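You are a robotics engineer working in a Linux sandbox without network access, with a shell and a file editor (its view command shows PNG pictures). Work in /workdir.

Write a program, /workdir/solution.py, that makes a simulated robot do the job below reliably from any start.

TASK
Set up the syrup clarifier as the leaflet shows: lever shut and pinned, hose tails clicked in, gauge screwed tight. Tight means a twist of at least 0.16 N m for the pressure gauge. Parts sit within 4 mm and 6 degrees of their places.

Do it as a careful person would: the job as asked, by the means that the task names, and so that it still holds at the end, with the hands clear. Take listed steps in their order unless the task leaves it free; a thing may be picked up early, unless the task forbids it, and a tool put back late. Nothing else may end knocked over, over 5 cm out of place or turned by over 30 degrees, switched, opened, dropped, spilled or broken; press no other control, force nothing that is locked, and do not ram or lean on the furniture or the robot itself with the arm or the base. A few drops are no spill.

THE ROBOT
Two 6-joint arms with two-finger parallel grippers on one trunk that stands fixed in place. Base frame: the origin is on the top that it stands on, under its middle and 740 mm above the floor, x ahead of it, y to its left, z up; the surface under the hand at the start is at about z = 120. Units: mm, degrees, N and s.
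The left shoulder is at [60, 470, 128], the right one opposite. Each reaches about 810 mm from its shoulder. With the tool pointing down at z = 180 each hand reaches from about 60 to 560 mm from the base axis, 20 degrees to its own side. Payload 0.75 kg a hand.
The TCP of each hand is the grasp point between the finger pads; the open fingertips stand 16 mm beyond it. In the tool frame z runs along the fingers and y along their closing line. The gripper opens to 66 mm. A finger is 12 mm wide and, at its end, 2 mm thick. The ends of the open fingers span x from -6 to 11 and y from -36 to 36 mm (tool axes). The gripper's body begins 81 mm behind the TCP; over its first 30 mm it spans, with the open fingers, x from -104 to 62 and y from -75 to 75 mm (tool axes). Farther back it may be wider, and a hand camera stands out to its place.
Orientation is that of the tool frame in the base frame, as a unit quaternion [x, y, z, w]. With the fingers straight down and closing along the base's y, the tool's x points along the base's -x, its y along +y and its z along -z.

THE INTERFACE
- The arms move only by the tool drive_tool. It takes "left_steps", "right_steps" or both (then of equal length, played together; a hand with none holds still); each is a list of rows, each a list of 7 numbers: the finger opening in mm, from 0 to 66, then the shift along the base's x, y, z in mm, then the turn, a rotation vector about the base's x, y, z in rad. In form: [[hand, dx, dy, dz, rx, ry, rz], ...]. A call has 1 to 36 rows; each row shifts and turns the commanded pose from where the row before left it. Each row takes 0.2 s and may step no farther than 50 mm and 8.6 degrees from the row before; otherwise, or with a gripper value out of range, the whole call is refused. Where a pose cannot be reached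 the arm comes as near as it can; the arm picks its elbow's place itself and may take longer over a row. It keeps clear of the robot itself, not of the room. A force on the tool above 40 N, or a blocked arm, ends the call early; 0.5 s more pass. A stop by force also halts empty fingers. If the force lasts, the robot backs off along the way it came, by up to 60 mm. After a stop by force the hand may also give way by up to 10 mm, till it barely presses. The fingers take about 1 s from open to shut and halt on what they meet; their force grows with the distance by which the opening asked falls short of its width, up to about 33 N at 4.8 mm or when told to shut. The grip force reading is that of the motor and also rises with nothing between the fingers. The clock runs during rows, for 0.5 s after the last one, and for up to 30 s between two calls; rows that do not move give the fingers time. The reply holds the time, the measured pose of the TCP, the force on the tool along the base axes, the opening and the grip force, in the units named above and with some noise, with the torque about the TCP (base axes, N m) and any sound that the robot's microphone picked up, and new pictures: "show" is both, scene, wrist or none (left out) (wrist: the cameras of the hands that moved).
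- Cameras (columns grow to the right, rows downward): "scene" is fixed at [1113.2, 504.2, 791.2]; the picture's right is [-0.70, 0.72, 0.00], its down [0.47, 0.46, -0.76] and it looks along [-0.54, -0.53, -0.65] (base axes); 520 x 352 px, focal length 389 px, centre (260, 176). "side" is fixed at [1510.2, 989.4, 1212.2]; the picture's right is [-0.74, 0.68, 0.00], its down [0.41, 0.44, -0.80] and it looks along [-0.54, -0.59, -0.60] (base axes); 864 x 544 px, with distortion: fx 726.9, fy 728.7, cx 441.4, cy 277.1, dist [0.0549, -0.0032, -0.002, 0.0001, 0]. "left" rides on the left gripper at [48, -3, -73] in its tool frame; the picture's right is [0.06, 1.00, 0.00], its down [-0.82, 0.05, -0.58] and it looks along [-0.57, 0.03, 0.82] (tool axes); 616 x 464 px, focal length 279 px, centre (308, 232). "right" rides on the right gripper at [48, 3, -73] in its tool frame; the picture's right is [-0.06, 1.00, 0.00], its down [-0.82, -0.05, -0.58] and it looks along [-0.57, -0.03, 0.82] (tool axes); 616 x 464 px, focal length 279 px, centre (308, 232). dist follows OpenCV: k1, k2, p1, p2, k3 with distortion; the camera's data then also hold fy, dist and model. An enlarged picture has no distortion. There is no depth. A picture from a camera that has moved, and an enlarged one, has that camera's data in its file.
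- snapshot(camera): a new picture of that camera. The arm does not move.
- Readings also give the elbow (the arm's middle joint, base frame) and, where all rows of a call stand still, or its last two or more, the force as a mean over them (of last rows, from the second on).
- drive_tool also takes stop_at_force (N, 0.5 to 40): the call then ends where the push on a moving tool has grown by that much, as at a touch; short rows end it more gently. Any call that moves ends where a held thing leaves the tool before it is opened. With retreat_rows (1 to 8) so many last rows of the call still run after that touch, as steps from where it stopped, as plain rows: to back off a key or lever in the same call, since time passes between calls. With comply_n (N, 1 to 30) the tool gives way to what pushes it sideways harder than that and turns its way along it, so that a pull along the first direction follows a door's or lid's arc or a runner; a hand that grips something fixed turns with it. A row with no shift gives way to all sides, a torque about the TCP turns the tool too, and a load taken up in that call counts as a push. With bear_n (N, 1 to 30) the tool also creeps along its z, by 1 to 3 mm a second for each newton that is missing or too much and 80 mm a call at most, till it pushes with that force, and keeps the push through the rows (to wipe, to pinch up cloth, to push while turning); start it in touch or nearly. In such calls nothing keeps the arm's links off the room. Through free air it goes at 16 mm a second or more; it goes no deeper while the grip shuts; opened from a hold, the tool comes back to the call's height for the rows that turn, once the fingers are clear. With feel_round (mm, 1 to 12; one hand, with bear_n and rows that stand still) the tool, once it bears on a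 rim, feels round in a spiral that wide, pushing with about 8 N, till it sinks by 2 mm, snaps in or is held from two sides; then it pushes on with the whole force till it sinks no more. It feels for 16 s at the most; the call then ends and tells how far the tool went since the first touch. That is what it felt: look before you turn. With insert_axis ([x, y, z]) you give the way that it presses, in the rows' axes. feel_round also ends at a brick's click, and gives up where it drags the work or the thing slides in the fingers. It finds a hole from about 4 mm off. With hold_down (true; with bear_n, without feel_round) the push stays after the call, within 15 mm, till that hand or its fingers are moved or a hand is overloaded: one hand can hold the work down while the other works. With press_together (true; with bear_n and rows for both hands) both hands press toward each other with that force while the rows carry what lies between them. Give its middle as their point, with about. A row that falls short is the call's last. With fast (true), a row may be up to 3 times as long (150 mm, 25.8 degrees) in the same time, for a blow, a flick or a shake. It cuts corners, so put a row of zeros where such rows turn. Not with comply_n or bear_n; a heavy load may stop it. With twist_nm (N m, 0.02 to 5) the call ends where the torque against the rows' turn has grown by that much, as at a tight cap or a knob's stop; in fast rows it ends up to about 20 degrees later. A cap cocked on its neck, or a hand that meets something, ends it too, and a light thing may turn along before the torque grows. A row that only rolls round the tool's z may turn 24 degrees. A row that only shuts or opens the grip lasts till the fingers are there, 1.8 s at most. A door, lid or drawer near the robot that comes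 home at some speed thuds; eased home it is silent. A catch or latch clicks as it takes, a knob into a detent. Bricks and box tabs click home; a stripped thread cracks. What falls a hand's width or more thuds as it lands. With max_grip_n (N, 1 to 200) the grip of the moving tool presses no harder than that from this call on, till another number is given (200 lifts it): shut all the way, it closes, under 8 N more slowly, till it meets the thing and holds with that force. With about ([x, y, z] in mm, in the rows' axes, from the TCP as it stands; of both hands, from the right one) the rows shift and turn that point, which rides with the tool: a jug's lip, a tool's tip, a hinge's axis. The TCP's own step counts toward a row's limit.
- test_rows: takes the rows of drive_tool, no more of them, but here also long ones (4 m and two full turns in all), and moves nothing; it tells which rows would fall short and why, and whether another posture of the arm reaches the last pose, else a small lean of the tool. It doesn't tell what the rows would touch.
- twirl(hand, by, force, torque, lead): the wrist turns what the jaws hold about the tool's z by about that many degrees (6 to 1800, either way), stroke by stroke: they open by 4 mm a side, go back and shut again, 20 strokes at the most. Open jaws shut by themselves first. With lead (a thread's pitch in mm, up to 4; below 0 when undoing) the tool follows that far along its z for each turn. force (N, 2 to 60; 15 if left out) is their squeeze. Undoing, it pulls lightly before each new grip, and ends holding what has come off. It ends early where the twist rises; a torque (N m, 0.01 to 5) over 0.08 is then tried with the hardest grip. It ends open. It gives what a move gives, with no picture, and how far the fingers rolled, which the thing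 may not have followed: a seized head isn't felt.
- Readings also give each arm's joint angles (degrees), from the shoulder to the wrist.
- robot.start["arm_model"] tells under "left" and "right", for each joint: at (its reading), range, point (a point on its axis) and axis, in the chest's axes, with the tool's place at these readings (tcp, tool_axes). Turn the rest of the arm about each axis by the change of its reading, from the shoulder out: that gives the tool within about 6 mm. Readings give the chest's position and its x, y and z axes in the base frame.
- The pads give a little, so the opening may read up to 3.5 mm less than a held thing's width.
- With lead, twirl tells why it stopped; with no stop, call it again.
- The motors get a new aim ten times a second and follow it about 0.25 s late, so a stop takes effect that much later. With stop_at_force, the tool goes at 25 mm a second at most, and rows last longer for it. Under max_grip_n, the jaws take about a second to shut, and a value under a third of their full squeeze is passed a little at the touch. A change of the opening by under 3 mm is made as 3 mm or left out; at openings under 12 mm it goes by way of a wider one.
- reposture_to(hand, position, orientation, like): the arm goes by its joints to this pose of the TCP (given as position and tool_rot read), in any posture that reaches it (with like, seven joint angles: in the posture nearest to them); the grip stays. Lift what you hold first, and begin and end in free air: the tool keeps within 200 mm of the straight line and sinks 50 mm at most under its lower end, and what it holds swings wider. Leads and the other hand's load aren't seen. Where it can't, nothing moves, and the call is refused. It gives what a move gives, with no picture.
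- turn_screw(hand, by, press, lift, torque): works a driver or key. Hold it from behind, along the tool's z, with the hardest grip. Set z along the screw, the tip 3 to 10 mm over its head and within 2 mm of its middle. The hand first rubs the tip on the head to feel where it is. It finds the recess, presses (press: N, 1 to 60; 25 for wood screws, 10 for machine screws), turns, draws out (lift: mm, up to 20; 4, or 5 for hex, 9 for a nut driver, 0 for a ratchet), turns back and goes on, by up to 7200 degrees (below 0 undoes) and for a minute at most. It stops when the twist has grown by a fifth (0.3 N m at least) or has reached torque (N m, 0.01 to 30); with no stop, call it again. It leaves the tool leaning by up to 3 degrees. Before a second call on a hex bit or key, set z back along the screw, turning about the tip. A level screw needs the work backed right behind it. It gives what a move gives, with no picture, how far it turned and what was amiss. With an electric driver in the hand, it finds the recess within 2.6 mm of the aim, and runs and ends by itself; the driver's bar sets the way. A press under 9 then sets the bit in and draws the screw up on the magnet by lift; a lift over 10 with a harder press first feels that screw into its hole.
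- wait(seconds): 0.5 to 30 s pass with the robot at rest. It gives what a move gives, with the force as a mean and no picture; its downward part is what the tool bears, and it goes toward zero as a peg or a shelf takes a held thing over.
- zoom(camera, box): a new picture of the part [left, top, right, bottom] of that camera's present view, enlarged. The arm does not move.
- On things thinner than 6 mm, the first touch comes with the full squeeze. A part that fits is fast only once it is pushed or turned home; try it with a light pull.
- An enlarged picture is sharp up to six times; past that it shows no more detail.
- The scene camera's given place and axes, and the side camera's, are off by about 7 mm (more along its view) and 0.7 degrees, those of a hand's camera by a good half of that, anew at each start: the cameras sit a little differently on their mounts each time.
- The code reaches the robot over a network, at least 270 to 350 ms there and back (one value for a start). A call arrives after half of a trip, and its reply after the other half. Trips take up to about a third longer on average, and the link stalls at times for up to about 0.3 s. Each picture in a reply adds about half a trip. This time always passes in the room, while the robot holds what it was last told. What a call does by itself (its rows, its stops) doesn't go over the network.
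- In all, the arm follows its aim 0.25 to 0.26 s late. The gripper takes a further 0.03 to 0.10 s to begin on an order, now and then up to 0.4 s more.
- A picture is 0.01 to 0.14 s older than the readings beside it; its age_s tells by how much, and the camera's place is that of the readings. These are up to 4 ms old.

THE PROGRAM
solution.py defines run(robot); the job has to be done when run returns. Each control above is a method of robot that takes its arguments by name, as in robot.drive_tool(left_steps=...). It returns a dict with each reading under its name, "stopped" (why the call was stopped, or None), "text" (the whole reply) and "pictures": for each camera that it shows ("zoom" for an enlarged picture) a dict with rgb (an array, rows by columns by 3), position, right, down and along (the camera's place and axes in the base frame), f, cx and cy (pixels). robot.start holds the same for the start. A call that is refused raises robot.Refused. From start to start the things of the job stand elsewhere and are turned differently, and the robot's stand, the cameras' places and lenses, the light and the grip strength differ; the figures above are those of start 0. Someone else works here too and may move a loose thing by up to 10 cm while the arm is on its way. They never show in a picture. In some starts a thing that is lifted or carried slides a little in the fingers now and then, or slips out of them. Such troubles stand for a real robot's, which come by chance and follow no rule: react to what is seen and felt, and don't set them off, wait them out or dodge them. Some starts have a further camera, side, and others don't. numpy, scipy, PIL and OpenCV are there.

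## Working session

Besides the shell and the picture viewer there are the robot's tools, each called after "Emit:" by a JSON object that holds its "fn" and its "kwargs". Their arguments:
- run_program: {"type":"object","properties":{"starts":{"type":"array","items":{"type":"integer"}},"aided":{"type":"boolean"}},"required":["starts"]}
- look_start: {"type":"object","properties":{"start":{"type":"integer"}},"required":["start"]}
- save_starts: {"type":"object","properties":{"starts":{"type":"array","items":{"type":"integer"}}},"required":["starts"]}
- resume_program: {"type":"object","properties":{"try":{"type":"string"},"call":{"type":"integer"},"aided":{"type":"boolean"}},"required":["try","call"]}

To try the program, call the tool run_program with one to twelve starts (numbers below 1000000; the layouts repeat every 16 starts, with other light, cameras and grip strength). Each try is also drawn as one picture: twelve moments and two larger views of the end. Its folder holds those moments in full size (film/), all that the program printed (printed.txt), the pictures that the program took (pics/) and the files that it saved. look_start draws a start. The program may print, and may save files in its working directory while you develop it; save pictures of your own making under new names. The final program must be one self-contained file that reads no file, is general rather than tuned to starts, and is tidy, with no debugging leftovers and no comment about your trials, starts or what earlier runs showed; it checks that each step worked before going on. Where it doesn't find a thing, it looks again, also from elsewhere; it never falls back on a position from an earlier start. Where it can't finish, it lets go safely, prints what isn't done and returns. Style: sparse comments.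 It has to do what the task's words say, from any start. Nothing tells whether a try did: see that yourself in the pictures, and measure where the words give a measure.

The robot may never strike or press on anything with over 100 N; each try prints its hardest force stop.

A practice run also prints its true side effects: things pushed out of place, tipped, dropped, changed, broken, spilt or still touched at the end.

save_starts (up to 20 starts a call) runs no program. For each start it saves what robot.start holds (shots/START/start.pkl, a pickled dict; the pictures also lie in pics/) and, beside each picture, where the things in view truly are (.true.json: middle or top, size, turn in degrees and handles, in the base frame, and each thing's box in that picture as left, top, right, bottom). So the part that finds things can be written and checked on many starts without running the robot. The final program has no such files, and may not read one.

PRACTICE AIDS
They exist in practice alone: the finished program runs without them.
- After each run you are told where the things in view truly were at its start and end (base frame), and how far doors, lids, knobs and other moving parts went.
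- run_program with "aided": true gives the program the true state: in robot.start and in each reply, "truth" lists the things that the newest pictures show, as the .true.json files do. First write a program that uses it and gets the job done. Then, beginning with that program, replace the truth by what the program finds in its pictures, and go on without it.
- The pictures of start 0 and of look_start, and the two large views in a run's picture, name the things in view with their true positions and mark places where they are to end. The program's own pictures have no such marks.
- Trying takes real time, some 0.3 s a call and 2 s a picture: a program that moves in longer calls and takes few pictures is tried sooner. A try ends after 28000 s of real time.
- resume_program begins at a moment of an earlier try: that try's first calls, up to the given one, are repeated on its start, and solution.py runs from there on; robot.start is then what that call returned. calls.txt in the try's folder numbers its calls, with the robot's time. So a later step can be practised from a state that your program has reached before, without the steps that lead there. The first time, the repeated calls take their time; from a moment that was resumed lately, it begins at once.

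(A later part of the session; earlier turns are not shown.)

Emit:
{"fn": "run_program", "kwargs": {"starts": [91,84,88,70,71,72,74,76,77,78,79,99]}}

```text
start 91: the program ran to its end; ended at 1776 s after 880 calls; force stops 0; side effects: none; picture: runs/047_start91/film.png
truly, at the start (base frame, mm): syrup clarifier middle [518.0, -18.0, 71.0], turned -172.0 degrees; filter pad middle [545.0, -187.0, 80.0], turned 86.0 degrees; hollow frame middle [532.0, -354.0, 80.0], turned 86.0 degrees; filter pad middle [543.0, -221.0, 80.0], turned 86.0 degrees; ribbed plate middle [530.0, -388.0, 80.0], turned 86.0 degrees; filter pad middle [540.0, -254.0, 80.0], turned 86.0 degrees; hollow frame middle [535.0, -321.0, 80.0], turned 86.0 degrees; filter pad middle [538.0, -288.0, 80.0], turned 86.0 degrees; end plate middle [527.0, -421.0, 80.0], turned 86.0 degrees; drip pan middle [607.0, 174.0, 29.0], turned 91.0 degrees; lock pin middle [445.0, 342.0, 21.0], turned -86.0 degrees; hose tail middle [592.0, 331.0, 53.0], turned 86.0 degrees; hose tail middle [543.0, 334.0, 53.0], turned 86.0 degrees; pressure gauge middle [483.0, 339.0, 65.0], turned 86.0 degrees; lamp battery middle [320.0, -770.0, 141.0], turned 94.0 degrees; lamp battery middle [320.0, -850.0, 141.0], turned 97.0 degrees
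truly, at the end (base frame, mm): syrup clarifier middle [481.0, 13.0, 71.0], turned 111.0 degrees; filter pad middle [458.0, 40.0, 91.0], turned 110.0 degrees; hollow frame middle [462.0, 29.0, 91.0], turned 111.0 degrees; filter pad middle [466.0, 20.0, 91.0], turned 111.0 degrees; ribbed plate middle [467.0, 13.0, 91.0], turned 111.0 degrees; filter pad middle [470.0, 7.0, 91.0], turned 111.0 degrees; hollow frame middle [475.0, -2.0, 91.0], turned 111.0 degrees; filter pad middle [477.0, -12.0, 91.0], turned 111.0 degrees; end plate middle [453.0, 48.0, 91.0], turned 110.0 degrees; drip pan middle [485.0, 27.0, 26.0], turned 110.0 degrees; lock pin middle [474.0, 96.0, 136.0], turned -149.0 degrees; hose tail middle [531.0, -12.0, 154.0], turned 122.0 degrees; hose tail middle [438.0, -48.0, 154.0], turned 137.0 degrees; pressure gauge middle [503.0, -78.0, 163.0], turned 113.0 degrees; lamp battery middle [320.0, -770.0, 141.0], turned 94.0 degrees; clarifier plate rack middle [535.0, -306.0, 48.0], turned 85.0 degrees
truly, parts that move: kitchen scale tare button slides from 0 (shut) to 2 (open) mm: -0 at the start, -0 to -0 on the way, -0 at the end; cam lever turns from 0 (shut) to 120 (open) degrees: 0 at the start, 0 to 120 on the way, 119.7 at the end

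start 84: the program ran to its end; ended at 2208 s after 1174 calls; force stops 0; side effects: none; picture: runs/047_start84/film.png
truly, at the start (base frame, mm): syrup clarifier middle [513.0, -52.0, 71.0], turned 94.0 degrees; filter pad middle [539.0, -233.0, 80.0], turned 96.0 degrees; hollow frame middle [556.0, -399.0, 80.0], turned 96.0 degrees; filter pad middle [542.0, -266.0, 80.0], turned 96.0 degrees; ribbed plate middle [559.0, -433.0, 80.0], turned 96.0 degrees; filter pad middle [546.0, -299.0, 80.0], turned 96.0 degrees; hollow frame middle [553.0, -366.0, 80.0], turned 96.0 degrees; filter pad middle [549.0, -333.0, 80.0], turned 96.0 degrees; end plate middle [563.0, -466.0, 80.0], turned 96.0 degrees; drip pan middle [506.0, 162.0, 31.0], turned -123.0 degrees; lock pin middle [637.0, 345.0, 21.0], turned -139.0 degrees; hose tail middle [595.0, 295.0, 53.0], turned 90.0 degrees; hose tail middle [545.0, 295.0, 53.0], turned 90.0 degrees; pressure gauge middle [485.0, 295.0, 65.0], turned 90.0 degrees; lamp battery middle [320.0, -770.0, 141.0], turned 94.0 degrees; lamp battery middle [320.0, -850.0, 141.0], turned 97.0 degrees
truly, at the end (base frame, mm): syrup clarifier middle [464.0, -12.0, 71.0], turned 107.0 degrees; filter pad middle [443.0, 16.0, 91.0], turned 106.0 degrees; hollow frame middle [444.0, 5.0, 91.0], turned 107.0 degrees; filter pad middle [448.0, -4.0, 91.0], turned 107.0 degrees; ribbed plate middle [449.0, -11.0, 91.0], turned 107.0 degrees; filter pad middle [451.0, -18.0, 91.0], turned 107.0 degrees; hollow frame middle [456.0, -26.0, 91.0], turned 107.0 degrees; filter pad middle [458.0, -36.0, 91.0], turned 107.0 degrees; end plate middle [439.0, 25.0, 91.0], turned 106.0 degrees; drip pan middle [469.0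, 3.0, 26.0], turned 106.0 degrees; lock pin middle [462.0, 72.0, 136.0], turned 163.0 degrees; hose tail middle [512.0, -40.0, 154.0], turned -109.0 degrees; hose tail middle [416.0, -69.0, 154.0], turned 164.0 degrees; pressure gauge middle [479.0, -104.0, 163.0], turned 126.0 degrees; lamp battery middle [320.0, -770.0, 141.0], turned 94.0 degrees; clarifier plate rack middle [549.0, -351.0, 48.0], turned 96.0 degrees
truly, parts that move: cam lever turns from 0 (shut) to 120 (open) degrees: 0 at the start, 0 to 120 on the way, 118.5 at the end
While clicking the red tail in: the red is not where it should be.
While clicking the red tail in: the red tail has not clicked in.
While clicking the blue tail in: the blue tail has not clicked in.
While clicking the blue tail in: the blue tail has not clicked in.
While clicking the blue tail in: the blue tail has not clicked in.
While clicking the blue tail in: the blue tail has not clicked in.

start 88: the program ran to its end; ended at 1711 s after 878 calls; force stops 0; side effects: none; picture: runs/047_start88/film.png
truly, at the start (base frame, mm): syrup clarifier middle [491.0, -40.0, 71.0], turned -93.0 degrees; filter pad middle [537.0, -231.0, 80.0], turned 97.0 degrees; hollow frame middle [558.0, -398.0, 80.0], turned 97.0 degrees; filter pad middle [541.0, -265.0, 80.0], turned 97.0 degrees; ribbed plate middle [563.0, -431.0, 80.0], turned 97.0 degrees; filter pad middle [546.0, -298.0, 80.0], turned 97.0 degrees; hollow frame middle [554.0, -364.0, 80.0], turned 97.0 degrees; filter pad middle [550.0, -331.0, 80.0], turned 97.0 degrees; end plate middle [567.0, -464.0, 80.0], turned 97.0 degrees; drip pan middle [638.0, 140.0, 29.0], turned -93.0 degrees; lock pin middle [672.0, 348.0, 21.0],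 turned -37.0 degrees; hose tail middle [595.0, 295.0, 53.0], turned 90.0 degrees; hose tail middle [545.0, 295.0, 53.0], turned 90.0 degrees; pressure gauge middle [485.0, 295.0, 65.0], turned 90.0 degrees; lamp battery middle [320.0, -770.0, 141.0], turned 94.0 degrees; lamp battery middle [320.0, -850.0, 141.0], turned 97.0 degrees
truly, at the end (base frame, mm): syrup clarifier middle [443.0, -13.0, 71.0], turned 108.0 degrees; filter pad middle [422.0, 15.0, 91.0], turned 107.0 degrees; hollow frame middle [425.0, 5.0, 91.0], turned 108.0 degrees; filter pad middle [426.0, -5.0, 91.0], turned 108.0 degrees; ribbed plate middle [429.0, -12.0, 91.0], turned 108.0 degrees; filter pad middle [432.0, -18.0, 91.0], turned 108.0 degrees; hollow frame middle [435.0, -28.0, 91.0], turned 108.0 degrees; filter pad middle [437.0, -37.0, 91.0], turned 108.0 degrees; end plate middle [417.0, 24.0, 91.0], turned 107.0 degrees; drip pan middle [448.0, 0.0, 26.0], turned 107.0 degrees; lock pin middle [439.0, 71.0, 136.0], turned -42.0 degrees; hose tail middle [491.0, -40.0, 154.0], turned 129.0 degrees; hose tail middle [396.0, -71.0, 154.0], turned 119.0 degrees; pressure gauge middle [460.0, -105.0, 163.0], turned 94.0 degrees; lamp battery middle [320.0, -770.0, 141.0], turned 94.0 degrees; clarifier plate rack middle [551.0, -350.0, 48.0], turned 97.0 degrees
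truly, parts that move: cam lever turns from 0 (shut) to 120 (open) degrees: 0 at the start, 0 to 120 on the way, 119.1 at the end

start 70: the program ran to its end; ended at 1741 s after 869 calls; force stops 0; side effects: none; picture: runs/047_start70/film.png
truly, at the start (base frame, mm): syrup clarifier middle [455.0, 23.0, 71.0], turned 68.0 degrees; filter pad middle [496.0, -181.0, 80.0], turned 91.0 degrees; hollow frame middle [498.0, -349.0, 80.0], turned 91.0 degrees; filter pad middle [496.0, -215.0, 80.0], turned 91.0 degrees; ribbed plate middle [498.0, -382.0, 80.0], turned 91.0 degrees; filter pad middle [497.0, -248.0, 80.0], turned 91.0 degrees; hollow frame middle [498.0, -315.0, 80.0], turned 91.0 degrees; filter pad middle [497.0, -282.0, 80.0], turned 91.0 degrees; end plate middle [499.0, -416.0, 80.0], turned 91.0 degrees; drip pan middle [451.0, 277.0, 31.0], turned -90.0 degrees; lock pin middle [545.0, 190.0, 21.0], turned -4.0 degrees; hose tail middle [545.0, 345.0, 53.0], turned 90.0 degrees; hose tail middle [495.0, 345.0, 53.0], turned 90.0 degrees; pressure gauge middle [435.0, 345.0, 65.0], turned 90.0 degrees; cam lever middle [475.0, 123.0, 103.0], turned to 0.0 degrees (shut 0.0, open 120.0); clarifier leaflet middle [192.0, 3.0, 133.0], turned 83.0 degrees
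truly, at the end (base frame, mm): syrup clarifier middle [429.0, 8.0, 71.0], turned 109.0 degrees; filter pad middle [406.0, 35.0, 91.0], turned 108.0 degrees; hollow frame middle [409.0, 24.0, 91.0], turned 109.0 degrees; filter pad middle [413.0, 15.0, 91.0], turned 109.0 degrees; ribbed plate middle [414.0, 8.0, 91.0], turned 109.0 degrees; filter pad middle [416.0, 2.0, 91.0], turned 109.0 degrees; hollow frame middle [421.0, -7.0, 91.0], turned 109.0 degrees; filter pad middle [426.0, -16.0, 91.0], turned 109.0 degrees; end plate middle [402.0, 44.0, 91.0], turned 108.0 degrees; drip pan middle [433.0, 20.0, 26.0], turned 109.0 degrees; lock pin middle [424.0, 90.0, 136.0], turned 25.0 degrees; hose tail middle [478.0, -18.0, 154.0], turned 23.0 degrees; hose tail middle [383.0, -51.0, 154.0], turned -57.0 degrees; pressure gauge middle [448.0, -84.0, 163.0], turned 92.0 degrees; lamp battery middle [270.0, -720.0, 141.0], turned 94.0 degrees; clarifier plate rack middle [496.0, -300.0, 48.0], turned 90.0 degrees
truly, parts that move: cam lever turns from 0 (shut) to 120 (open) degrees: 0 at the start, 0 to 120 on the way, 120 at the end

start 71: the program ran to its end; ended at 1739 s after 874 calls; force stops 0; side effects: none; picture: runs/047_start71/film.png
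truly, at the start (base frame, mm): syrup clarifier middle [517.0, -41.0, 71.0], turned 87.0 degrees; filter pad middle [557.0, -231.0, 80.0], turned 86.0 degrees; hollow frame middle [544.0, -398.0, 80.0], turned 86.0 degrees; filter pad middle [555.0, -265.0, 80.0], turned 86.0 degrees; ribbed plate middle [542.0, -432.0, 80.0], turned 86.0 degrees; filter pad middle [552.0, -298.0, 80.0], turned 86.0 degrees; hollow frame middle [547.0, -365.0, 80.0], turned 86.0 degrees; filter pad middle [550.0, -331.0, 80.0], turned 86.0 degrees; end plate middle [539.0, -465.0, 80.0], turned 86.0 degrees; drip pan middle [539.0, 157.0, 29.0], turned -88.0 degrees; lock pin middle [468.0, 377.0, 8.0], turned -82.0 degrees; hose tail middle [541.0, 312.0, 53.0], turned 92.0 degrees; hose tail middle [491.0, 310.0, 53.0], turned 92.0 degrees; pressure gauge middle [431.0, 308.0, 65.0], turned 92.0 degrees; lamp battery middle [320.0, -770.0, 141.0], turned 94.0 degrees; lamp battery middle [320.0, -850.0, 141.0], turned 97.0 degrees
truly, at the end (base frame, mm): syrup clarifier middle [494.0, -11.0, 71.0], turned 113.0 degrees; filter pad middle [470.0, 15.0, 91.0], turned 112.0 degrees; hollow frame middle [475.0, 5.0, 91.0], turned 113.0 degrees; filter pad middle [479.0, -4.0, 91.0], turned 113.0 degrees; ribbed plate middle [480.0, -11.0, 91.0], turned 113.0 degrees; filter pad middle [485.0, -17.0, 91.0], turned 113.0 degrees; hollow frame middle [486.0, -27.0, 91.0], turned 113.0 degrees; filter pad middle [490.0, -36.0, 91.0], turned 113.0 degrees; end plate middle [465.0, 23.0, 91.0], turned 111.0 degrees; drip pan middle [498.0, 3.0, 26.0], turned 111.0 degrees; lock pin middle [484.0, 72.0, 136.0], turned -146.0 degrees; hose tail middle [545.0, -34.0, 154.0], turned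 132.0 degrees; hose tail middle [452.0, -73.0, 154.0], turned 154.0 degrees; pressure gauge middle [519.0, -101.0, 163.0], turned 128.0 degrees; lamp battery middle [320.0, -770.0, 141.0], turned 94.0 degrees; clarifier plate rack middle [546.0, -350.0, 48.0], turned 85.0 degrees
truly, parts that move: cam lever turns from 0 (shut) to 120 (open) degrees: 0 at the start, 0 to 120 on the way, 120 at the end
While shutting the lever: the lever is not to be seen.

start 72: the program ran to its end; ended at 1782 s after 892 calls; force stops 0; side effects: none; picture: runs/047_start72/film.png
truly, at the start (base frame, mm): syrup clarifier middle [491.0, -41.0, 71.0], turned -93.0 degrees; filter pad middle [537.0, -232.0, 80.0], turned 97.0 degrees; hollow frame middle [558.0, -398.0, 80.0], turned 97.0 degrees; filter pad middle [541.0, -265.0, 80.0], turned 97.0 degrees; ribbed plate middle [562.0, -431.0, 80.0], turned 97.0 degrees; filter pad middle [545.0, -298.0, 80.0], turned 97.0 degrees; hollow frame middle [554.0, -365.0, 80.0], turned 97.0 degrees; filter pad middle [550.0, -331.0, 80.0], turned 97.0 degrees; end plate middle [567.0, -464.0, 80.0], turned 97.0 degrees; drip pan middle [638.0, 139.0, 29.0], turned -93.0 degrees; lock pin middle [672.0, 348.0, 21.0], turned -37.0 degrees; hose tail middle [595.0, 295.0, 53.0], turned 90.0 degrees; hose tail middle [545.0, 295.0, 53.0], turned 90.0 degrees; pressure gauge middle [485.0, 295.0, 65.0], turned 90.0 degrees; lamp battery middle [320.0, -770.0, 141.0], turned 94.0 degrees; lamp battery middle [320.0, -850.0, 141.0], turned 97.0 degrees
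truly, at the end (base frame, mm): syrup clarifier middle [451.0, -15.0, 71.0], turned 110.0 degrees; filter pad middle [429.0, 12.0, 91.0], turned 110.0 degrees; hollow frame middle [431.0, 1.0, 91.0], turned 110.0 degrees; filter pad middle [434.0, -8.0, 91.0], turned 110.0 degrees; ribbed plate middle [436.0, -15.0, 91.0], turned 110.0 degrees; filter pad middle [441.0, -21.0, 91.0], turned 110.0 degrees; hollow frame middle [444.0, -30.0, 91.0], turned 110.0 degrees; filter pad middle [446.0, -40.0, 91.0], turned 110.0 degrees; end plate middle [424.0, 20.0, 91.0], turned 109.0 degrees; drip pan middle [455.0, -3.0, 26.0], turned 110.0 degrees; lock pin middle [446.0, 69.0, 136.0], turned -111.0 degrees; hose tail middle [501.0, -40.0, 154.0], turned 131.0 degrees; hose tail middle [407.0, -75.0, 154.0], turned 119.0 degrees; pressure gauge middle [472.0, -106.0, 163.0], turned 94.0 degrees; lamp battery middle [320.0, -770.0, 141.0], turned 94.0 degrees; kitchen scale tare button middle [115.0, -744.0, 139.0], slid to -0.0 (shut 0.0, open 2.0)
truly, parts that move: cam lever turns from 0 (shut) to 120 (open) degrees: 0 at the start, 0 to 120 on the way, 119 at the end; kitchen scale tare button slides from 0 (shut) to 2 (open) mm: -0 at the start, -0 to -0 on the way, -0 at the end
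While clicking the red tail in: the red has been moved.

start 74: the program ran to its end; ended at 1755 s after 893 calls; force stops 0; side effects: none; picture: runs/047_start74/film.png
truly, at the start (base frame, mm): syrup clarifier middle [528.0, 4.0, 71.0], turned 166.0 degrees; filter pad middle [511.0, -221.0, 80.0], turned 93.0 degrees; hollow frame middle [521.0, -388.0, 80.0], turned 93.0 degrees; filter pad middle [513.0, -254.0, 80.0], turned 93.0 degrees; ribbed plate middle [523.0, -421.0, 80.0], turned 93.0 degrees; filter pad middle [515.0, -287.0, 80.0], turned 93.0 degrees; hollow frame middle [519.0, -354.0, 80.0], turned 93.0 degrees; filter pad middle [517.0, -321.0, 80.0], turned 93.0 degrees; end plate middle [525.0, -455.0, 80.0], turned 93.0 degrees; drip pan middle [545.0, 210.0, 31.0], turned 79.0 degrees; lock pin middle [516.0, 358.0, 19.0], turned 27.0 degrees; hose tail middle [596.0, 297.0, 53.0], turned 79.0 degrees; hose tail middle [547.0, 307.0, 53.0], turned 79.0 degrees; pressure gauge middle [488.0, 318.0, 65.0], turned 79.0 degrees; cam lever middle [426.0, 8.0, 103.0], turned to 0.0 degrees (shut 0.0, open 120.0); clarifier leaflet middle [240.0, -19.0, 133.0], turned 94.0 degrees
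truly, at the end (base frame, mm): syrup clarifier middle [455.0, -7.0, 71.0], turned 109.0 degrees; filter pad middle [431.0, 20.0, 91.0], turned 109.0 degrees; hollow frame middle [436.0, 10.0, 91.0], turned 109.0 degrees; filter pad middle [438.0, 0.0, 91.0], turned 109.0 degrees; ribbed plate middle [440.0, -7.0, 91.0], turned 109.0 degrees; filter pad middle [443.0, -13.0, 91.0], turned 109.0 degrees; hollow frame middle [449.0, -22.0, 91.0], turned 109.0 degrees; filter pad middle [449.0, -32.0, 91.0], turned 109.0 degrees; end plate middle [428.0, 29.0, 91.0], turned 108.0 degrees; drip pan middle [460.0, 6.0, 26.0], turned 109.0 degrees; lock pin middle [450.0, 77.0, 136.0], turned -52.0 degrees; hose tail middle [504.0, -33.0, 154.0], turned 114.0 degrees; hose tail middle [410.0, -66.0, 154.0], turned 106.0 degrees; pressure gauge middle [474.0, -98.0, 163.0], turned 110.0 degrees; lamp battery middle [320.0, -770.0, 141.0], turned 94.0 degrees; clarifier plate rack middle [517.0, -339.0, 48.0], turned 93.0 degrees
truly, parts that move: cam lever turns from 0 (shut) to 120 (open) degrees: 0 at the start, 0 to 120 on the way, 119.5 at the end

start 76: the program ran to its end; ended at 1662 s after 833 calls; force stops 0; side effects: none; picture: runs/047_start76/film.png
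truly, at the start (base frame, mm): syrup clarifier middle [527.0, 21.0, 71.0], turned 76.0 degrees; filter pad middle [534.0, -181.0, 80.0], turned 94.0 degrees; hollow frame middle [546.0, -348.0, 80.0], turned 94.0 degrees; filter pad middle [537.0, -214.0, 80.0], turned 94.0 degrees; ribbed plate middle [549.0, -381.0, 80.0], turned 94.0 degrees; filter pad middle [539.0, -248.0, 80.0], turned 94.0 degrees; hollow frame middle [544.0, -315.0, 80.0], turned 94.0 degrees; filter pad middle [541.0, -281.0, 80.0], turned 94.0 degrees; end plate middle [551.0, -415.0, 80.0], turned 94.0 degrees; drip pan middle [514.0, 300.0, 31.0], turned 87.0 degrees; lock pin middle [595.0, 235.0, 21.0], turned -143.0 degrees; hose tail middle [553.0, 393.0, 53.0], turned 87.0 degrees; hose tail middle [503.0, 396.0, 53.0], turned 87.0 degrees; pressure gauge middle [444.0, 399.0, 65.0], turned 87.0 degrees; lamp battery middle [320.0, -720.0, 141.0], turned 94.0 degrees; kitchen scale tare button middle [115.0, -694.0, 139.0], slid to -0.0 (shut 0.0, open 2.0)
truly, at the end (base frame, mm): syrup clarifier middle [487.0, -4.0, 71.0], turned 111.0 degrees; filter pad middle [464.0, 22.0, 91.0], turned 111.0 degrees; hollow frame middle [467.0, 12.0, 91.0], turned 111.0 degrees; filter pad middle [471.0, 3.0, 91.0], turned 111.0 degrees; ribbed plate middle [472.0, -4.0, 91.0], turned 111.0 degrees; filter pad middle [476.0, -10.0, 91.0], turned 111.0 degrees; hollow frame middle [480.0, -19.0, 91.0], turned 111.0 degrees; filter pad middle [483.0, -29.0, 91.0], turned 111.0 degrees; end plate middle [459.0, 31.0, 91.0], turned 110.0 degrees; drip pan middle [491.0, 9.0, 26.0], turned 110.0 degrees; lock pin middle [481.0, 79.0, 136.0], turned -127.0 degrees; hose tail middle [537.0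, -29.0, 154.0], turned -45.0 degrees; hose tail middle [443.0, -64.0, 154.0], turned 136.0 degrees; pressure gauge middle [509.0, -95.0, 163.0], turned -65.0 degrees; lamp battery middle [320.0, -720.0, 141.0], turned 94.0 degrees; kitchen scale tare button middle [115.0, -694.0, 139.0], slid to -0.0 (shut 0.0, open 2.0)
truly, parts that move: kitchen scale tare button slides from 0 (shut) to 2 (open) mm: -0 at the start, -0 to -0 on the way, -0 at the end; cam lever turns from 0 (shut) to 120 (open) degrees: 0 at the start, 0 to 120 on the way, 120 at the end
While clearing the table: the pan has been moved.

start 77: the program ran to its end; ended at 1793 s after 873 calls; force stops 0; side effects: none; picture: runs/047_start77/film.png
truly, at the start (base frame, mm): syrup clarifier middle [541.0, 54.0, 71.0], turned 93.0 degrees; filter pad middle [527.0, -131.0, 80.0], turned 86.0 degrees; hollow frame middle [516.0, -298.0, 80.0], turned 86.0 degrees; filter pad middle [525.0, -164.0, 80.0], turned 86.0 degrees; ribbed plate middle [514.0, -331.0, 80.0], turned 86.0 degrees; filter pad middle [523.0, -198.0, 80.0], turned 86.0 degrees; hollow frame middle [518.0, -264.0, 80.0], turned 86.0 degrees; filter pad middle [521.0, -231.0, 80.0], turned 86.0 degrees; end plate middle [511.0, -365.0, 80.0], turned 86.0 degrees; drip pan middle [604.0, 236.0, 29.0], turned -96.0 degrees; lock pin middle [645.0, 345.0, 8.0], turned 170.0 degrees; hose tail middle [557.0, 392.0, 53.0], turned 94.0 degrees; hose tail middle [507.0, 388.0, 53.0], turned 94.0 degrees; pressure gauge middle [448.0, 383.0, 65.0], turned 94.0 degrees; lamp battery middle [320.0, -670.0, 141.0], turned 94.0 degrees; lamp battery middle [320.0, -750.0, 141.0], turned 97.0 degrees
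truly, at the end (base frame, mm): syrup clarifier middle [492.0, 56.0, 71.0], turned 128.0 degrees; filter pad middle [462.0, 75.0, 91.0], turned 127.0 degrees; hollow frame middle [470.0, 66.0, 91.0], turned 128.0 degrees; filter pad middle [476.0, 58.0, 91.0], turned 128.0 degrees; ribbed plate middle [478.0, 51.0, 91.0], turned 128.0 degrees; filter pad middle [483.0, 46.0, 91.0], turned 128.0 degrees; hollow frame middle [490.0, 39.0, 91.0], turned 128.0 degrees; filter pad middle [495.0, 30.0, 91.0], turned 128.0 degrees; end plate middle [455.0, 81.0, 91.0], turned 127.0 degrees; drip pan middle [492.0, 71.0, 26.0], turned 130.0 degrees; lock pin middle [463.0, 133.0, 136.0], turned 142.0 degrees; hose tail middle [547.0, 47.0, 154.0], turned 135.0 degrees; hose tail middle [469.0, -15.0, 154.0], turned -53.0 degrees; pressure gauge middle [540.0, -25.0, 163.0], turned 118.0 degrees; lamp battery middle [320.0, -670.0, 141.0], turned 94.0 degrees; lamp battery middle [320.0, -750.0, 141.0], turned 97.0 degrees
truly, parts that move: cam lever turns from 0 (shut) to 120 (open) degrees: 0 at the start, 0 to 120 on the way, 120 at the end

start 78: the program ran to its end; ended at 1700 s after 866 calls; force stops 0; side effects: none; picture: runs/047_start78/film.png
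truly, at the start (base frame, mm): syrup clarifier middle [461.0, -36.0, 71.0], turned 103.0 degrees; filter pad middle [510.0, -227.0, 80.0], turned 90.0 degrees; hollow frame middle [510.0, -394.0, 80.0], turned 90.0 degrees; filter pad middle [510.0, -260.0, 80.0], turned 90.0 degrees; ribbed plate middle [510.0, -428.0, 80.0], turned 90.0 degrees; filter pad middle [510.0, -294.0, 80.0], turned 90.0 degrees; hollow frame middle [510.0, -361.0, 80.0], turned 90.0 degrees; filter pad middle [510.0, -327.0, 80.0], turned 90.0 degrees; end plate middle [510.0, -461.0, 80.0], turned 90.0 degrees; drip pan middle [505.0, 250.0, 31.0], turned 86.0 degrees; lock pin middle [449.0, 199.0, 21.0], turned -105.0 degrees; hose tail middle [545.0, 342.0, 53.0], turned 86.0 degrees; hose tail middle [495.0, 346.0, 53.0], turned 86.0 degrees; pressure gauge middle [435.0, 350.0, 65.0], turned 86.0 degrees; lamp battery middle [270.0, -770.0, 141.0], turned 94.0 degrees; lamp battery middle [270.0, -850.0, 141.0], turned 97.0 degrees
truly, at the end (base frame, mm): syrup clarifier middle [408.0, 5.0, 71.0], turned 109.0 degrees; filter pad middle [385.0, 32.0, 91.0], turned 108.0 degrees; hollow frame middle [390.0, 22.0, 91.0], turned 109.0 degrees; filter pad middle [391.0, 12.0, 91.0], turned 109.0 degrees; ribbed plate middle [395.0, 6.0, 91.0], turned 109.0 degrees; filter pad middle [397.0, -1.0, 91.0], turned 109.0 degrees; hollow frame middle [401.0, -10.0, 91.0], turned 109.0 degrees; filter pad middle [402.0, -20.0, 91.0], turned 109.0 degrees; end plate middle [382.0, 41.0, 91.0], turned 108.0 degrees; drip pan middle [413.0, 17.0, 26.0], turned 109.0 degrees; lock pin middle [404.0, 88.0, 136.0], turned -66.0 degrees; hose tail middle [457.0, -22.0, 154.0], turned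 115.0 degrees; hose tail middle [362.0, -54.0, 154.0], turned -60.0 degrees; pressure gauge middle [426.0, -87.0, 163.0], turned -56.0 degrees; lamp battery middle [270.0, -770.0, 141.0], turned 94.0 degrees; clarifier plate rack middle [509.0, -345.0, 48.0], turned 89.0 degrees
truly, parts that move: cam lever turns from 0 (shut) to 120 (open) degrees: 0 at the start, 0 to 120 on the way, 119.7 at the end

start 79: the program ran to its end; ended at 1761 s after 904 calls; force stops 0; side effects: none; picture: runs/047_start79/film.png
truly, at the start (base frame, mm): syrup clarifier middle [557.0, -43.0, 71.0], turned 24.0 degrees; filter pad middle [536.0, -227.0, 80.0], turned 93.0 degrees; hollow frame middle [544.0, -394.0, 80.0], turned 93.0 degrees; filter pad middle [537.0, -260.0, 80.0], turned 93.0 degrees; ribbed plate middle [545.0, -428.0, 80.0], turned 93.0 degrees; filter pad middle [539.0, -294.0, 80.0], turned 93.0 degrees; hollow frame middle [542.0, -361.0, 80.0], turned 93.0 degrees; filter pad middle [540.0, -327.0, 80.0], turned 93.0 degrees; end plate middle [547.0, -461.0, 80.0], turned 93.0 degrees; drip pan middle [645.0, 151.0, 30.0], turned -85.0 degrees; lock pin middle [502.0, 323.0, 19.0], turned 114.0 degrees; hose tail middle [556.0, 297.0, 53.0], turned 95.0 degrees; hose tail middle [506.0, 293.0, 53.0], turned 95.0 degrees; pressure gauge middle [446.0, 288.0, 65.0], turned 95.0 degrees; lamp battery middle [320.0, -770.0, 141.0], turned 94.0 degrees; lamp battery middle [320.0, -850.0, 141.0], turned 97.0 degrees
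truly, at the end (base frame, mm): syrup clarifier middle [437.0, -1.0, 71.0], turned 104.0 degrees; filter pad middle [416.0, 28.0, 91.0], turned 104.0 degrees; hollow frame middle [421.0, 17.0, 91.0], turned 104.0 degrees; filter pad middle [422.0, 7.0, 91.0], turned 104.0 degrees; ribbed plate middle [422.0, 0.0, 91.0], turned 104.0 degrees; filter pad middle [426.0, -6.0, 91.0], turned 104.0 degrees; hollow frame middle [429.0, -16.0, 91.0], turned 104.0 degrees; filter pad middle [429.0, -26.0, 91.0], turned 104.0 degrees; end plate middle [413.0, 37.0, 91.0], turned 103.0 degrees; drip pan middle [443.0, 13.0, 26.0], turned 103.0 degrees; lock pin middle [439.0, 82.0, 136.0], turned 72.0 degrees; hose tail middle [483.0, -31.0, 154.0], turned 141.0 degrees; hose tail middle [387.0, -56.0, 154.0], turned 140.0 degrees; pressure gauge middle [448.0, -94.0, 163.0], turned 111.0 degrees; lamp battery middle [320.0, -770.0, 141.0], turned 94.0 degrees; clarifier plate rack middle [540.0, -345.0, 48.0], turned 92.0 degrees
truly, parts that move: cam lever turns from 0 (shut) to 120 (open) degrees: 0 at the start, 0 to 120 on the way, 119.7 at the end; kitchen scale tare button slides from 0 (shut) to 2 (open) mm: -0 at the start, -0 to -0 on the way, -0 at the end

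start 99: the program ran to its end; ended at 1262 s after 588 calls; force stops 0; side effects: none; picture: runs/047_start99/film.png
truly, at the start (base frame, mm): syrup clarifier middle [540.0, -102.0, 71.0], turned 85.0 degrees; filter pad middle [560.0, -277.0, 80.0], turned 90.0 degrees; hollow frame middle [560.0, -444.0, 80.0], turned 90.0 degrees; filter pad middle [560.0, -310.0, 80.0], turned 90.0 degrees; ribbed plate middle [560.0, -478.0, 80.0], turned 90.0 degrees; filter pad middle [560.0, -344.0, 80.0], turned 90.0 degrees; hollow frame middle [560.0, -411.0, 80.0], turned 90.0 degrees; filter pad middle [560.0, -377.0, 80.0], turned 90.0 degrees; end plate middle [560.0, -511.0, 80.0], turned 90.0 degrees; drip pan middle [650.0, 107.0, 31.0], turned 69.0 degrees; lock pin middle [525.0, 139.0, 19.0], turned 118.0 degrees; hose tail middle [582.0, 248.0, 53.0], turned 85.0 degrees; hose tail middle [532.0, 253.0, 53.0], turned 85.0 degrees; pressure gauge middle [473.0, 258.0, 65.0], turned 85.0 degrees; lamp battery middle [320.0, -820.0, 141.0], turned 94.0 degrees; clarifier leaflet middle [224.0, -75.0, 133.0], turned 72.0 degrees
truly, at the end (base frame, mm): syrup clarifier middle [497.0, -40.0, 71.0], turned 117.0 degrees; filter pad middle [472.0, -16.0, 91.0], turned 116.0 degrees; hollow frame middle [477.0, -25.0, 91.0], turned 117.0 degrees; filter pad middle [480.0, -35.0, 91.0], turned 117.0 degrees; ribbed plate middle [483.0, -42.0, 91.0], turned 117.0 degrees; filter pad middle [487.0, -47.0, 91.0], turned 117.0 degrees; hollow frame middle [492.0, -56.0, 91.0], turned 117.0 degrees; filter pad middle [497.0, -65.0, 91.0], turned 117.0 degrees; end plate middle [466.0, -8.0, 91.0], turned 116.0 degrees; drip pan middle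 [500.0, -26.0, 26.0], turned 115.0 degrees; lock pin middle [615.0, 429.0, 8.0], turned -123.0 degrees; hose tail middle [582.0, 248.0, 53.0], turned 85.0 degrees; hose tail middle [532.0, 253.0, 53.0], turned 85.0 degrees; pressure gauge middle [473.0, 258.0, 65.0], turned 85.0 degrees; clarifier plate rack middle [558.0, -396.0, 48.0], turned 89.0 degrees; lamp battery middle [320.0, -820.0, 141.0], turned 94.0 degrees
truly, parts that move: cam lever turns from 0 (shut) to 120 (open) degrees: 0 at the start, 0 to 120 on the way, 120 at the end
While shutting the lever: the lever is not to be seen.
While shutting the lever: the lever is not to be seen.
While shutting the lever: the lever is not to be seen.
Not done: shutting the lever; pinning the lever; clicking the red tail in; clicking the blue tail in; setting the gauge in; screwing the gauge tight
```

```bash
cd /workdir
grep -v "travel\|lower\|^lever -\|^lever [0-9]" runs/047_start99/trace.txt | tail -32 | cut -c1-130; echo; grep -B8 "TROUBLE" runs/047_start71/trace.txt | cut -c1-130; grep -E "push|seated (red|blue)|TROUBLE|take (red|blue)" runs/047_start84/trace.txt | sed -n '/take red/,$p' | grep -E "push (6|24|31|34)|seated|take" | cut -c1-100 | tr -s ' '
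```

```text
observe press left True 3.12 0.56 [-0.13  0.34  0.37  0.73  0.21 -0.05]
observe press left False 1.02 0.55 [-0.06  0.17  0.26  0.55  0.16  0.01]
observe press left True 1.02 0.56 [-0.13  0.3   0.34  0.71  0.2  -0.04]
refit lever 0.36 [-0.12  0.03 -0.04 -0.   -0.   -1.88]
TROUBLE shutting the lever Trouble('the lever is not to be seen') 569 
observe press scene True 7.14 0.67 [ 1.26 -1.42 -0.05 -0.05  0.02  0.02]
observe rack scene True 7.38 0.66 [ 0.54 -0.63  1.79  0.1   0.79  0.12]
observe tray scene True 7.36 0.86 [-0.41  0.96 -2.53 -0.21 -0.22 -0.01]
in reach [ 3.34  4.03 -3.9 ]
observe press left False 3.13 0.5 [-0.97  0.35 -0.11  0.03 -0.   -0.03]
observe press left True 3.13 0.5 [-1.05 -0.18 -0.17 -0.24  0.02  0.23]
observe press scene True 7.95 0.68 [ 0.09 -0.11  0.09 -0.09 -0.1  -0.06]
observe press left False 3.13 0.5 [-1.02  0.32 -0.12  0.02 -0.    0.03]
observe press left True 3.13 0.5 [-1.1  -0.17 -0.16 -0.23  0.03  0.27]
observe press scene True 7.95 0.68 [ 0.04 -0.09  0.05 -0.08 -0.1  -0.02]
observe press left False 3.13 0.5 [-1.02  0.32 -0.12  0.01 -0.    0.03]
observe press left True 3.13 0.5 [-1.09 -0.19 -0.16 -0.24  0.03  0.28]
observe press scene True 7.95 0.68 [ 0.05 -0.08  0.05 -0.08 -0.09 -0.01]
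observe press left False 1.22 0.54 [-0.98  0.16 -0.08 -0.03 -0.02 -0.05]
observe press left True 1.22 0.54 [-1.01  0.21 -0.14 -0.01 -0.02 -0.06]
observe press left False 3.22 0.54 [-0.85 -0.07 -0.15 -0.07 -0.08  0.02]
observe press left True 3.22 0.54 [-0.84 -0.15 -0.17 -0.11 -0.09  0.03]
observe press scene True 7.95 0.69 [ 0.01 -0.06 -0.01 -0.09 -0.08  0.  ]
observe press left False 3.22 0.54 [-0.82 -0.07 -0.15 -0.07 -0.08  0.01]
observe press left True 3.22 0.54 [-0.81 -0.15 -0.16 -0.11 -0.09  0.02]
observe press scene True 7.95 0.69 [ 0.05 -0.08  0.03 -0.08 -0.08 -0.02]
observe press left False 3.22 0.55 [-0.84 -0.06 -0.14 -0.07 -0.08  0.01]
observe press left True 3.22 0.54 [-0.83 -0.14 -0.16 -0.1  -0.09  0.02]
observe press scene True 7.95 0.7 [ 0.04 -0.07  0.03 -0.08 -0.08 -0.02]
observe press left False 1.25 0.55 [-0.82 -0.06 -0.14 -0.06 -0.09  0.03]
observe press left True 1.25 0.55 [-0.84 -0.12 -0.17 -0.09 -0.09  0.03]
TROUBLE shutting the lever Trouble('the lever is not to be seen') 585 

observe press left False 3.21 0.5 [-0.34 -0.32 -0.18  0.05 -0.01  0.01]
observe press left True 3.21 0.49 [-0.34 -0.24 -0.21  0.09 -0.02  0.  ]
observe press scene True 7.95 0.64 [ 0.34 -0.78  0.92 -0.09  0.   -0.05]
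observe press left False 3.22 0.5 [-0.61 -0.05 -0.18  0.06 -0.01  0.05]
observe press left True 3.22 0.49 [-0.61  0.14 -0.2   0.13 -0.01  0.03]
observe press scene True 7.95 0.66 [-0.49  0.79 -1.16 -0.06  0.02  0.06]
observe press left False 1.27 0.52 [-0.19 -0.31 -0.19  0.06 -0.04 -0.  ]
observe press left True 1.27 0.52 [-0.2  -0.28 -0.23  0.07 -0.05 -0.  ]
TROUBLE shutting the lever Trouble('the lever is not to be seen') 532 
take red 8.9 11 [ 0.11 -0.56 0.35 0.01 0.22 0.03]
 push 6 [-3.16 -0.49 0.84 0.05 -0.15 -0.09] [ 8.5 -9.9 2.9] []
 push 24 [-3.18 -0.32 0.5 0.82 -0.35 -0.26] [ 2.5 -3.8 19.4] []
 push 31 [-3.28 -0.27 0.62 0.98 -0.41 -0.52] [ 0.3 -0.6 26.2] []
 push 34 [-3.32 -0.2 0.49 1.16 -0.34 -0.43] [ 5. -4.2 27.7] []
seated red [ 0.41 0.33 0.96 1.57 -0.29 -0.57] []
take red 8.9 11 [-0.83 -0.48 0.69 -0.15 -0.21 -0.17]
 push 6 [-1.49 0.7 1.26 -0.38 0.13 -0.09] [ 8.9 -11.9 5.3] []
seated red [-0.15 0.03 0.01 0.57 -0.05 -0.04] ['snap']
take blue 8.9 11 [-0.44 -0.9 1.08 0.26 -0.27 0.27]
 push 6 [ 3.96 -0.07 0.81 -0.29 -0.13 -0.42] [ 7.5 -10.8 4. ] []
 push 24 [ 3.76 -0.44 0.6 -0.37 0.22 -0.21] [ 1.3 -2.8 19.7] []
 push 31 [ 3.7 -0.48 0.56 -0.35 0.3 -0.38] [ 1.9 -3.3 24.8] []
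 push 34 [ 3.55 -0.59 0.49 -0.47 0.3 -0.6 ] [-0.1 0.3 26.1] []
seated blue [-0.06 -0.37 1.07 -0.34 -0.12 0.24] []
take blue 8.9 11 [-1.93 0.18 0.47 0.41 -0.61 -0.03]
 push 6 [ 3.81 0.25 1.13 0.22 0.18 -0.23] [ 7.5 -11. 3. ] []
 push 24 [ 4.07 0.2 0.51 0.01 0.2 -0.29] [-0.7 -1.5 18. ] []
 push 31 [ 4.11 0.01 0.64 -0.06 0.21 -0.43] [-0.4 1.2 24.3] []
 push 34 [ 4.25 -0.04 0.45 0.15 0.19 -0.35] [ 2.4 -2.5 26.4] []
seated blue [ 0.07 -0.09 0.95 -0.06 -0.33 -0.67] []
take blue 8.9 11 [-0.75 -0.35 0.28 -0.34 -0.26 0.17]
 push 6 [ 5.03 -0.35 0.89 -0.09 0.24 -0.52] [ 7.5 -12.7 5.9] []
 push 24 [ 5.28 -0.53 0.5 -0.09 0.24 -0.51] [ 3.2 -3.4 19.5] []
 push 31 [ 5.16 -0.69 0.39 -0.05 0.26 -0.42] [ 3.5 -3.2 24.4] []
 push 34 [ 6.03 -0.57 -4.07 -0.11 -0.4 -0.33] [ 0.5 -1.4 22.3] []
seated blue [ 0.09 -0.28 0.94 -0.44 0.01 0.53] []
take blue 8.9 11 [-0.39 -0.15 -0.43 0.19 -0.07 0.21]
 push 6 [ 4.6 -1.23 1.42 -0.47 0.27 -0.56] [ 8.2 -12.7 5.9] []
 push 24 [ 4.68 -1.42 1.29 -0.26 0.45 -0.5 ] [ 0.8 -0.6 18.9] []
 push 31 [ 4.74 -1.53 1.28 -0.23 0.36 -0.53] [ 2.3 -2.1 25.6] []
 push 34 [ 4.67 -1.61 1.12 -0.25 0.4 -0.24] [ 0. 0.1 24.9] []
seated blue [-0.03 -0.22 0.96 -0.69 0.09 -0.55] []
take blue 9.1 11 [ 0.2 0.23 0.14 -0.28 0.19 0.11]
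 push 6 [ 0.67 -0.51 -1.03 -0.04 -0.53 0.09] [-1.6 2.7 5.4] []
seated blue [-0.03 -0.16 -0.03 -0.51 0.44 -0.1 ] ['snap']
 push 6 [ 0.23 0.09 3.42 -0.3 0.14 -0.18] [ 1. -1. 9.2] []
```

```bash
cd /workdir; ls; wc -l src/*.py; cat src/j_lever.py
```

```text
dev
final_043.py
notes_starts.txt
pics
runs
shots
solution.py
src
src_035
src_036
src_042
src_043
src_047
start0
   207 src/a_geometry.py
    89 src/b_things.py
   238 src/c_vision.py
   203 src/d_arms.py
   303 src/e_cell.py
   154 src/f_loose.py
   157 src/f_press.py
   127 src/g_handling.py
   129 src/g_pan.py
   149 src/h_plates.py
    95 src/j_lever.py
   310 src/k_plugs.py
   112 src/m_job.py
    18 src/z_trace.py
  2291 total
# ---------------------------------------------------------------- the lever


def lever_at(cell, angle):
    return cell.frame('press') @ at(*PIVOT) @ rz(angle)


def see_lever(cell):
    """The lever's angle, as the left hand's camera finds it."""
    for direction in ((0.2, -0.2, -1), (0.6, -0.1, -1)):
        marks = apply(cell.frame('press'), [(105, 0, 139), (105, -70, 139), (170, 0, 139)])
        cell.watch(cell.left, marks, 210, direction)
        view = cell.look('left', 'press')
        red, top = colour_score(view.image, 'red'), [(x, y, 139) for x in range(0, 70, 5) for y in (-7, 0, 7)]
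        redness = lambda a: cv2.remap(red, view.project(apply(lever_at(cell, a), top))[None].astype(np.float32), None, cv2.INTER_LINEAR).mean()
        cell.put('lever', 'press', lever_at(cell, max(np.arange(LEVER_SHUT - 3, LEVER_OPEN + 3), key=redness)))
        if cell.observe(view, 'press') and cell.refit('lever', [view], spread_of(0.4, 0.4, 0.4, 0.05, 0.05, 4)) > 0.4:
            angle = yaw_of(cell.parts['lever'][2])
            cell.put('lever', 'press', lever_at(cell, angle))
            shot(f'lever{angle:.0f}', view, cell.things(), 1)
            return angle
    raise Trouble('the lever is not to be seen')


KNOB_GRIPS = [(tilt / 150, at(KNOB, 0, 156) @ leaning(azimuth, tilt, roll) @ at(z=-4))
              for tilt in range(5, 76, 10) for azimuth in range(0, 360, 15) for roll in (0, 180)]
RESTS = {'left': [(130, -30, 127.8), (130, -41, 127.8)], 'right': [(-16, 0, 129.4), (-16, 20, 129.4), (-45, 0, 129.4)]}


def choose_rest(cell, arm, hands):
    """The pose in which the shut fingers best hold the press down, clear of the other hand's poses, or None."""
    P, obstacles, options = cell.frame('press'), cell.things(), []
    for point, aside, tilt, roll in itertools.product(RESTS[arm.side], range(-60, 61, 20), range(0, 46, 5), (0, 45, -45, 90, -90)):
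        point = apply(P, point) + (0, 0, 5 * np.sin(np.radians(tilt)))
        T = at(*point) @ leaning(arm.radial(point) + aside, tilt, roll) @ at(-3.5, 0, -16)
        effort = max(strain(arm.side, at(z=z) @ T) for z in (0, 40))
        if effort < 0.9:
            options.append((effort + tilt / 40 + abs(aside) / 200 + abs(roll) / 400, inv(P) @ T))
    free = lambda T: cell.room(arm, T, hands, 0, 15) >= 15 and cell.room(arm, at(z=8) @ T, obstacles, 0, 4) >= 4
    return next((B for _, B in sorted(options, key=lambda o: o[0]) if free(P @ B) and free(at(z=40) @ P @ B)), None)


def choose_swing(cell, arm, helper, angle, end):
    arc = [lever_at(cell, a) for a in np.linspace(angle, end, 5)]
    for G, _ in itertools.islice(plans(cell, arm, 'lever', KNOB_GRIPS, lambda G: [(0, arc)], 36, 2.5), 4):
        B = choose_rest(cell, helper, [(cell.hand(22), X @ G) for X in arc[::2]])
        if B is not None:
            return G, B
    raise Trouble(f'the {arm.side} hand finds no grip on the lever')


def swing_lever(cell, arm, helper, angle, end, stride, most):
    """One hand holds the press down; the other turns the lever, pushing harder where it sticks."""
    cell.park(helper)
    G, B = choose_swing(cell, arm, helper, angle, end)
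    trace('rest', B[:3, 3], B[:3, 2])
    cell.travel(arm, cell.where('lever') @ G @ at(z=-45), 44)
    arm.move(cell.where('lever') @ G, 7)
    arm.grip(0)
    cell.travel(helper, at(z=40) @ cell.frame('press') @ B, 0)
    helper.move(at(z=-3) @ cell.frame('press') @ B, 7)
    knob, force, held = apply(inv(G), (KNOB, 0, 156)), 0, helper.joints
    while arm.width > 15 and force <= most and angle > end + 4:
        target = max(angle - stride, end)
        push = -force * lever_at(cell, (angle + target) / 2)[:3, 1]
        arm.trim, helper.trim = arm.lead(push, knob), helper.lead(-0.4 * push - (0, 0, min(16 + force, 28)))
        cell.drive({helper: [held] * 2})
        stopped = cell.drive({arm: [inverse(arm.side, lever_at(cell, a) @ G) for a in np.linspace(angle, target, 5)[1:]]})
        last, angle = angle, bearing(apply(inv(lever_at(cell, 0)) @ arm.pose, knob))
        trace('lever', target, angle, force, 'F', arm.force @ lever_at(cell, angle)[:3, :3], helper.force @ lever_at(cell, angle)[:3, :3], apply(inv(lever_at(cell, angle)) @ arm.pose, knob), helper.pose[:3, 3] - forward(helper.side, held)[:3, 3], arm.width)
        if stopped or norm(helper.pose[:3, 3] - forward(helper.side, held)[:3, 3]) > 12:
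            break
        force = force + 3 if last - angle < 4 else max(0, force + min(0, angle - target - 2))
    cell.relax(arm, helper)
    cell.put('lever', 'press', lever_at(cell, angle))
    helper.move(at(z=45) @ helper.pose)
    cell.park(helper)
    let_go(cell, arm, 44)
    cell.park(cell.right)


def shut_lever(cell):
    keep_in_reach(cell)
    for tried in range(5):
        angle = see_lever(cell)
        trace('lever at', angle, place_of(cell.frame('press')))
        if angle < LEVER_SHUT + 2.2:
            return close_up(cell)
        if angle > LEVER_OPEN - 6:
            swing_lever(cell, cell.right, cell.left, angle, angle - 18, 2, 30)
        else:
            swing_lever(cell, cell.left, cell.right, angle, LEVER_SHUT - 7, 12, 3 + 3 * tried)
    raise Trouble('the lever does not shut')
```

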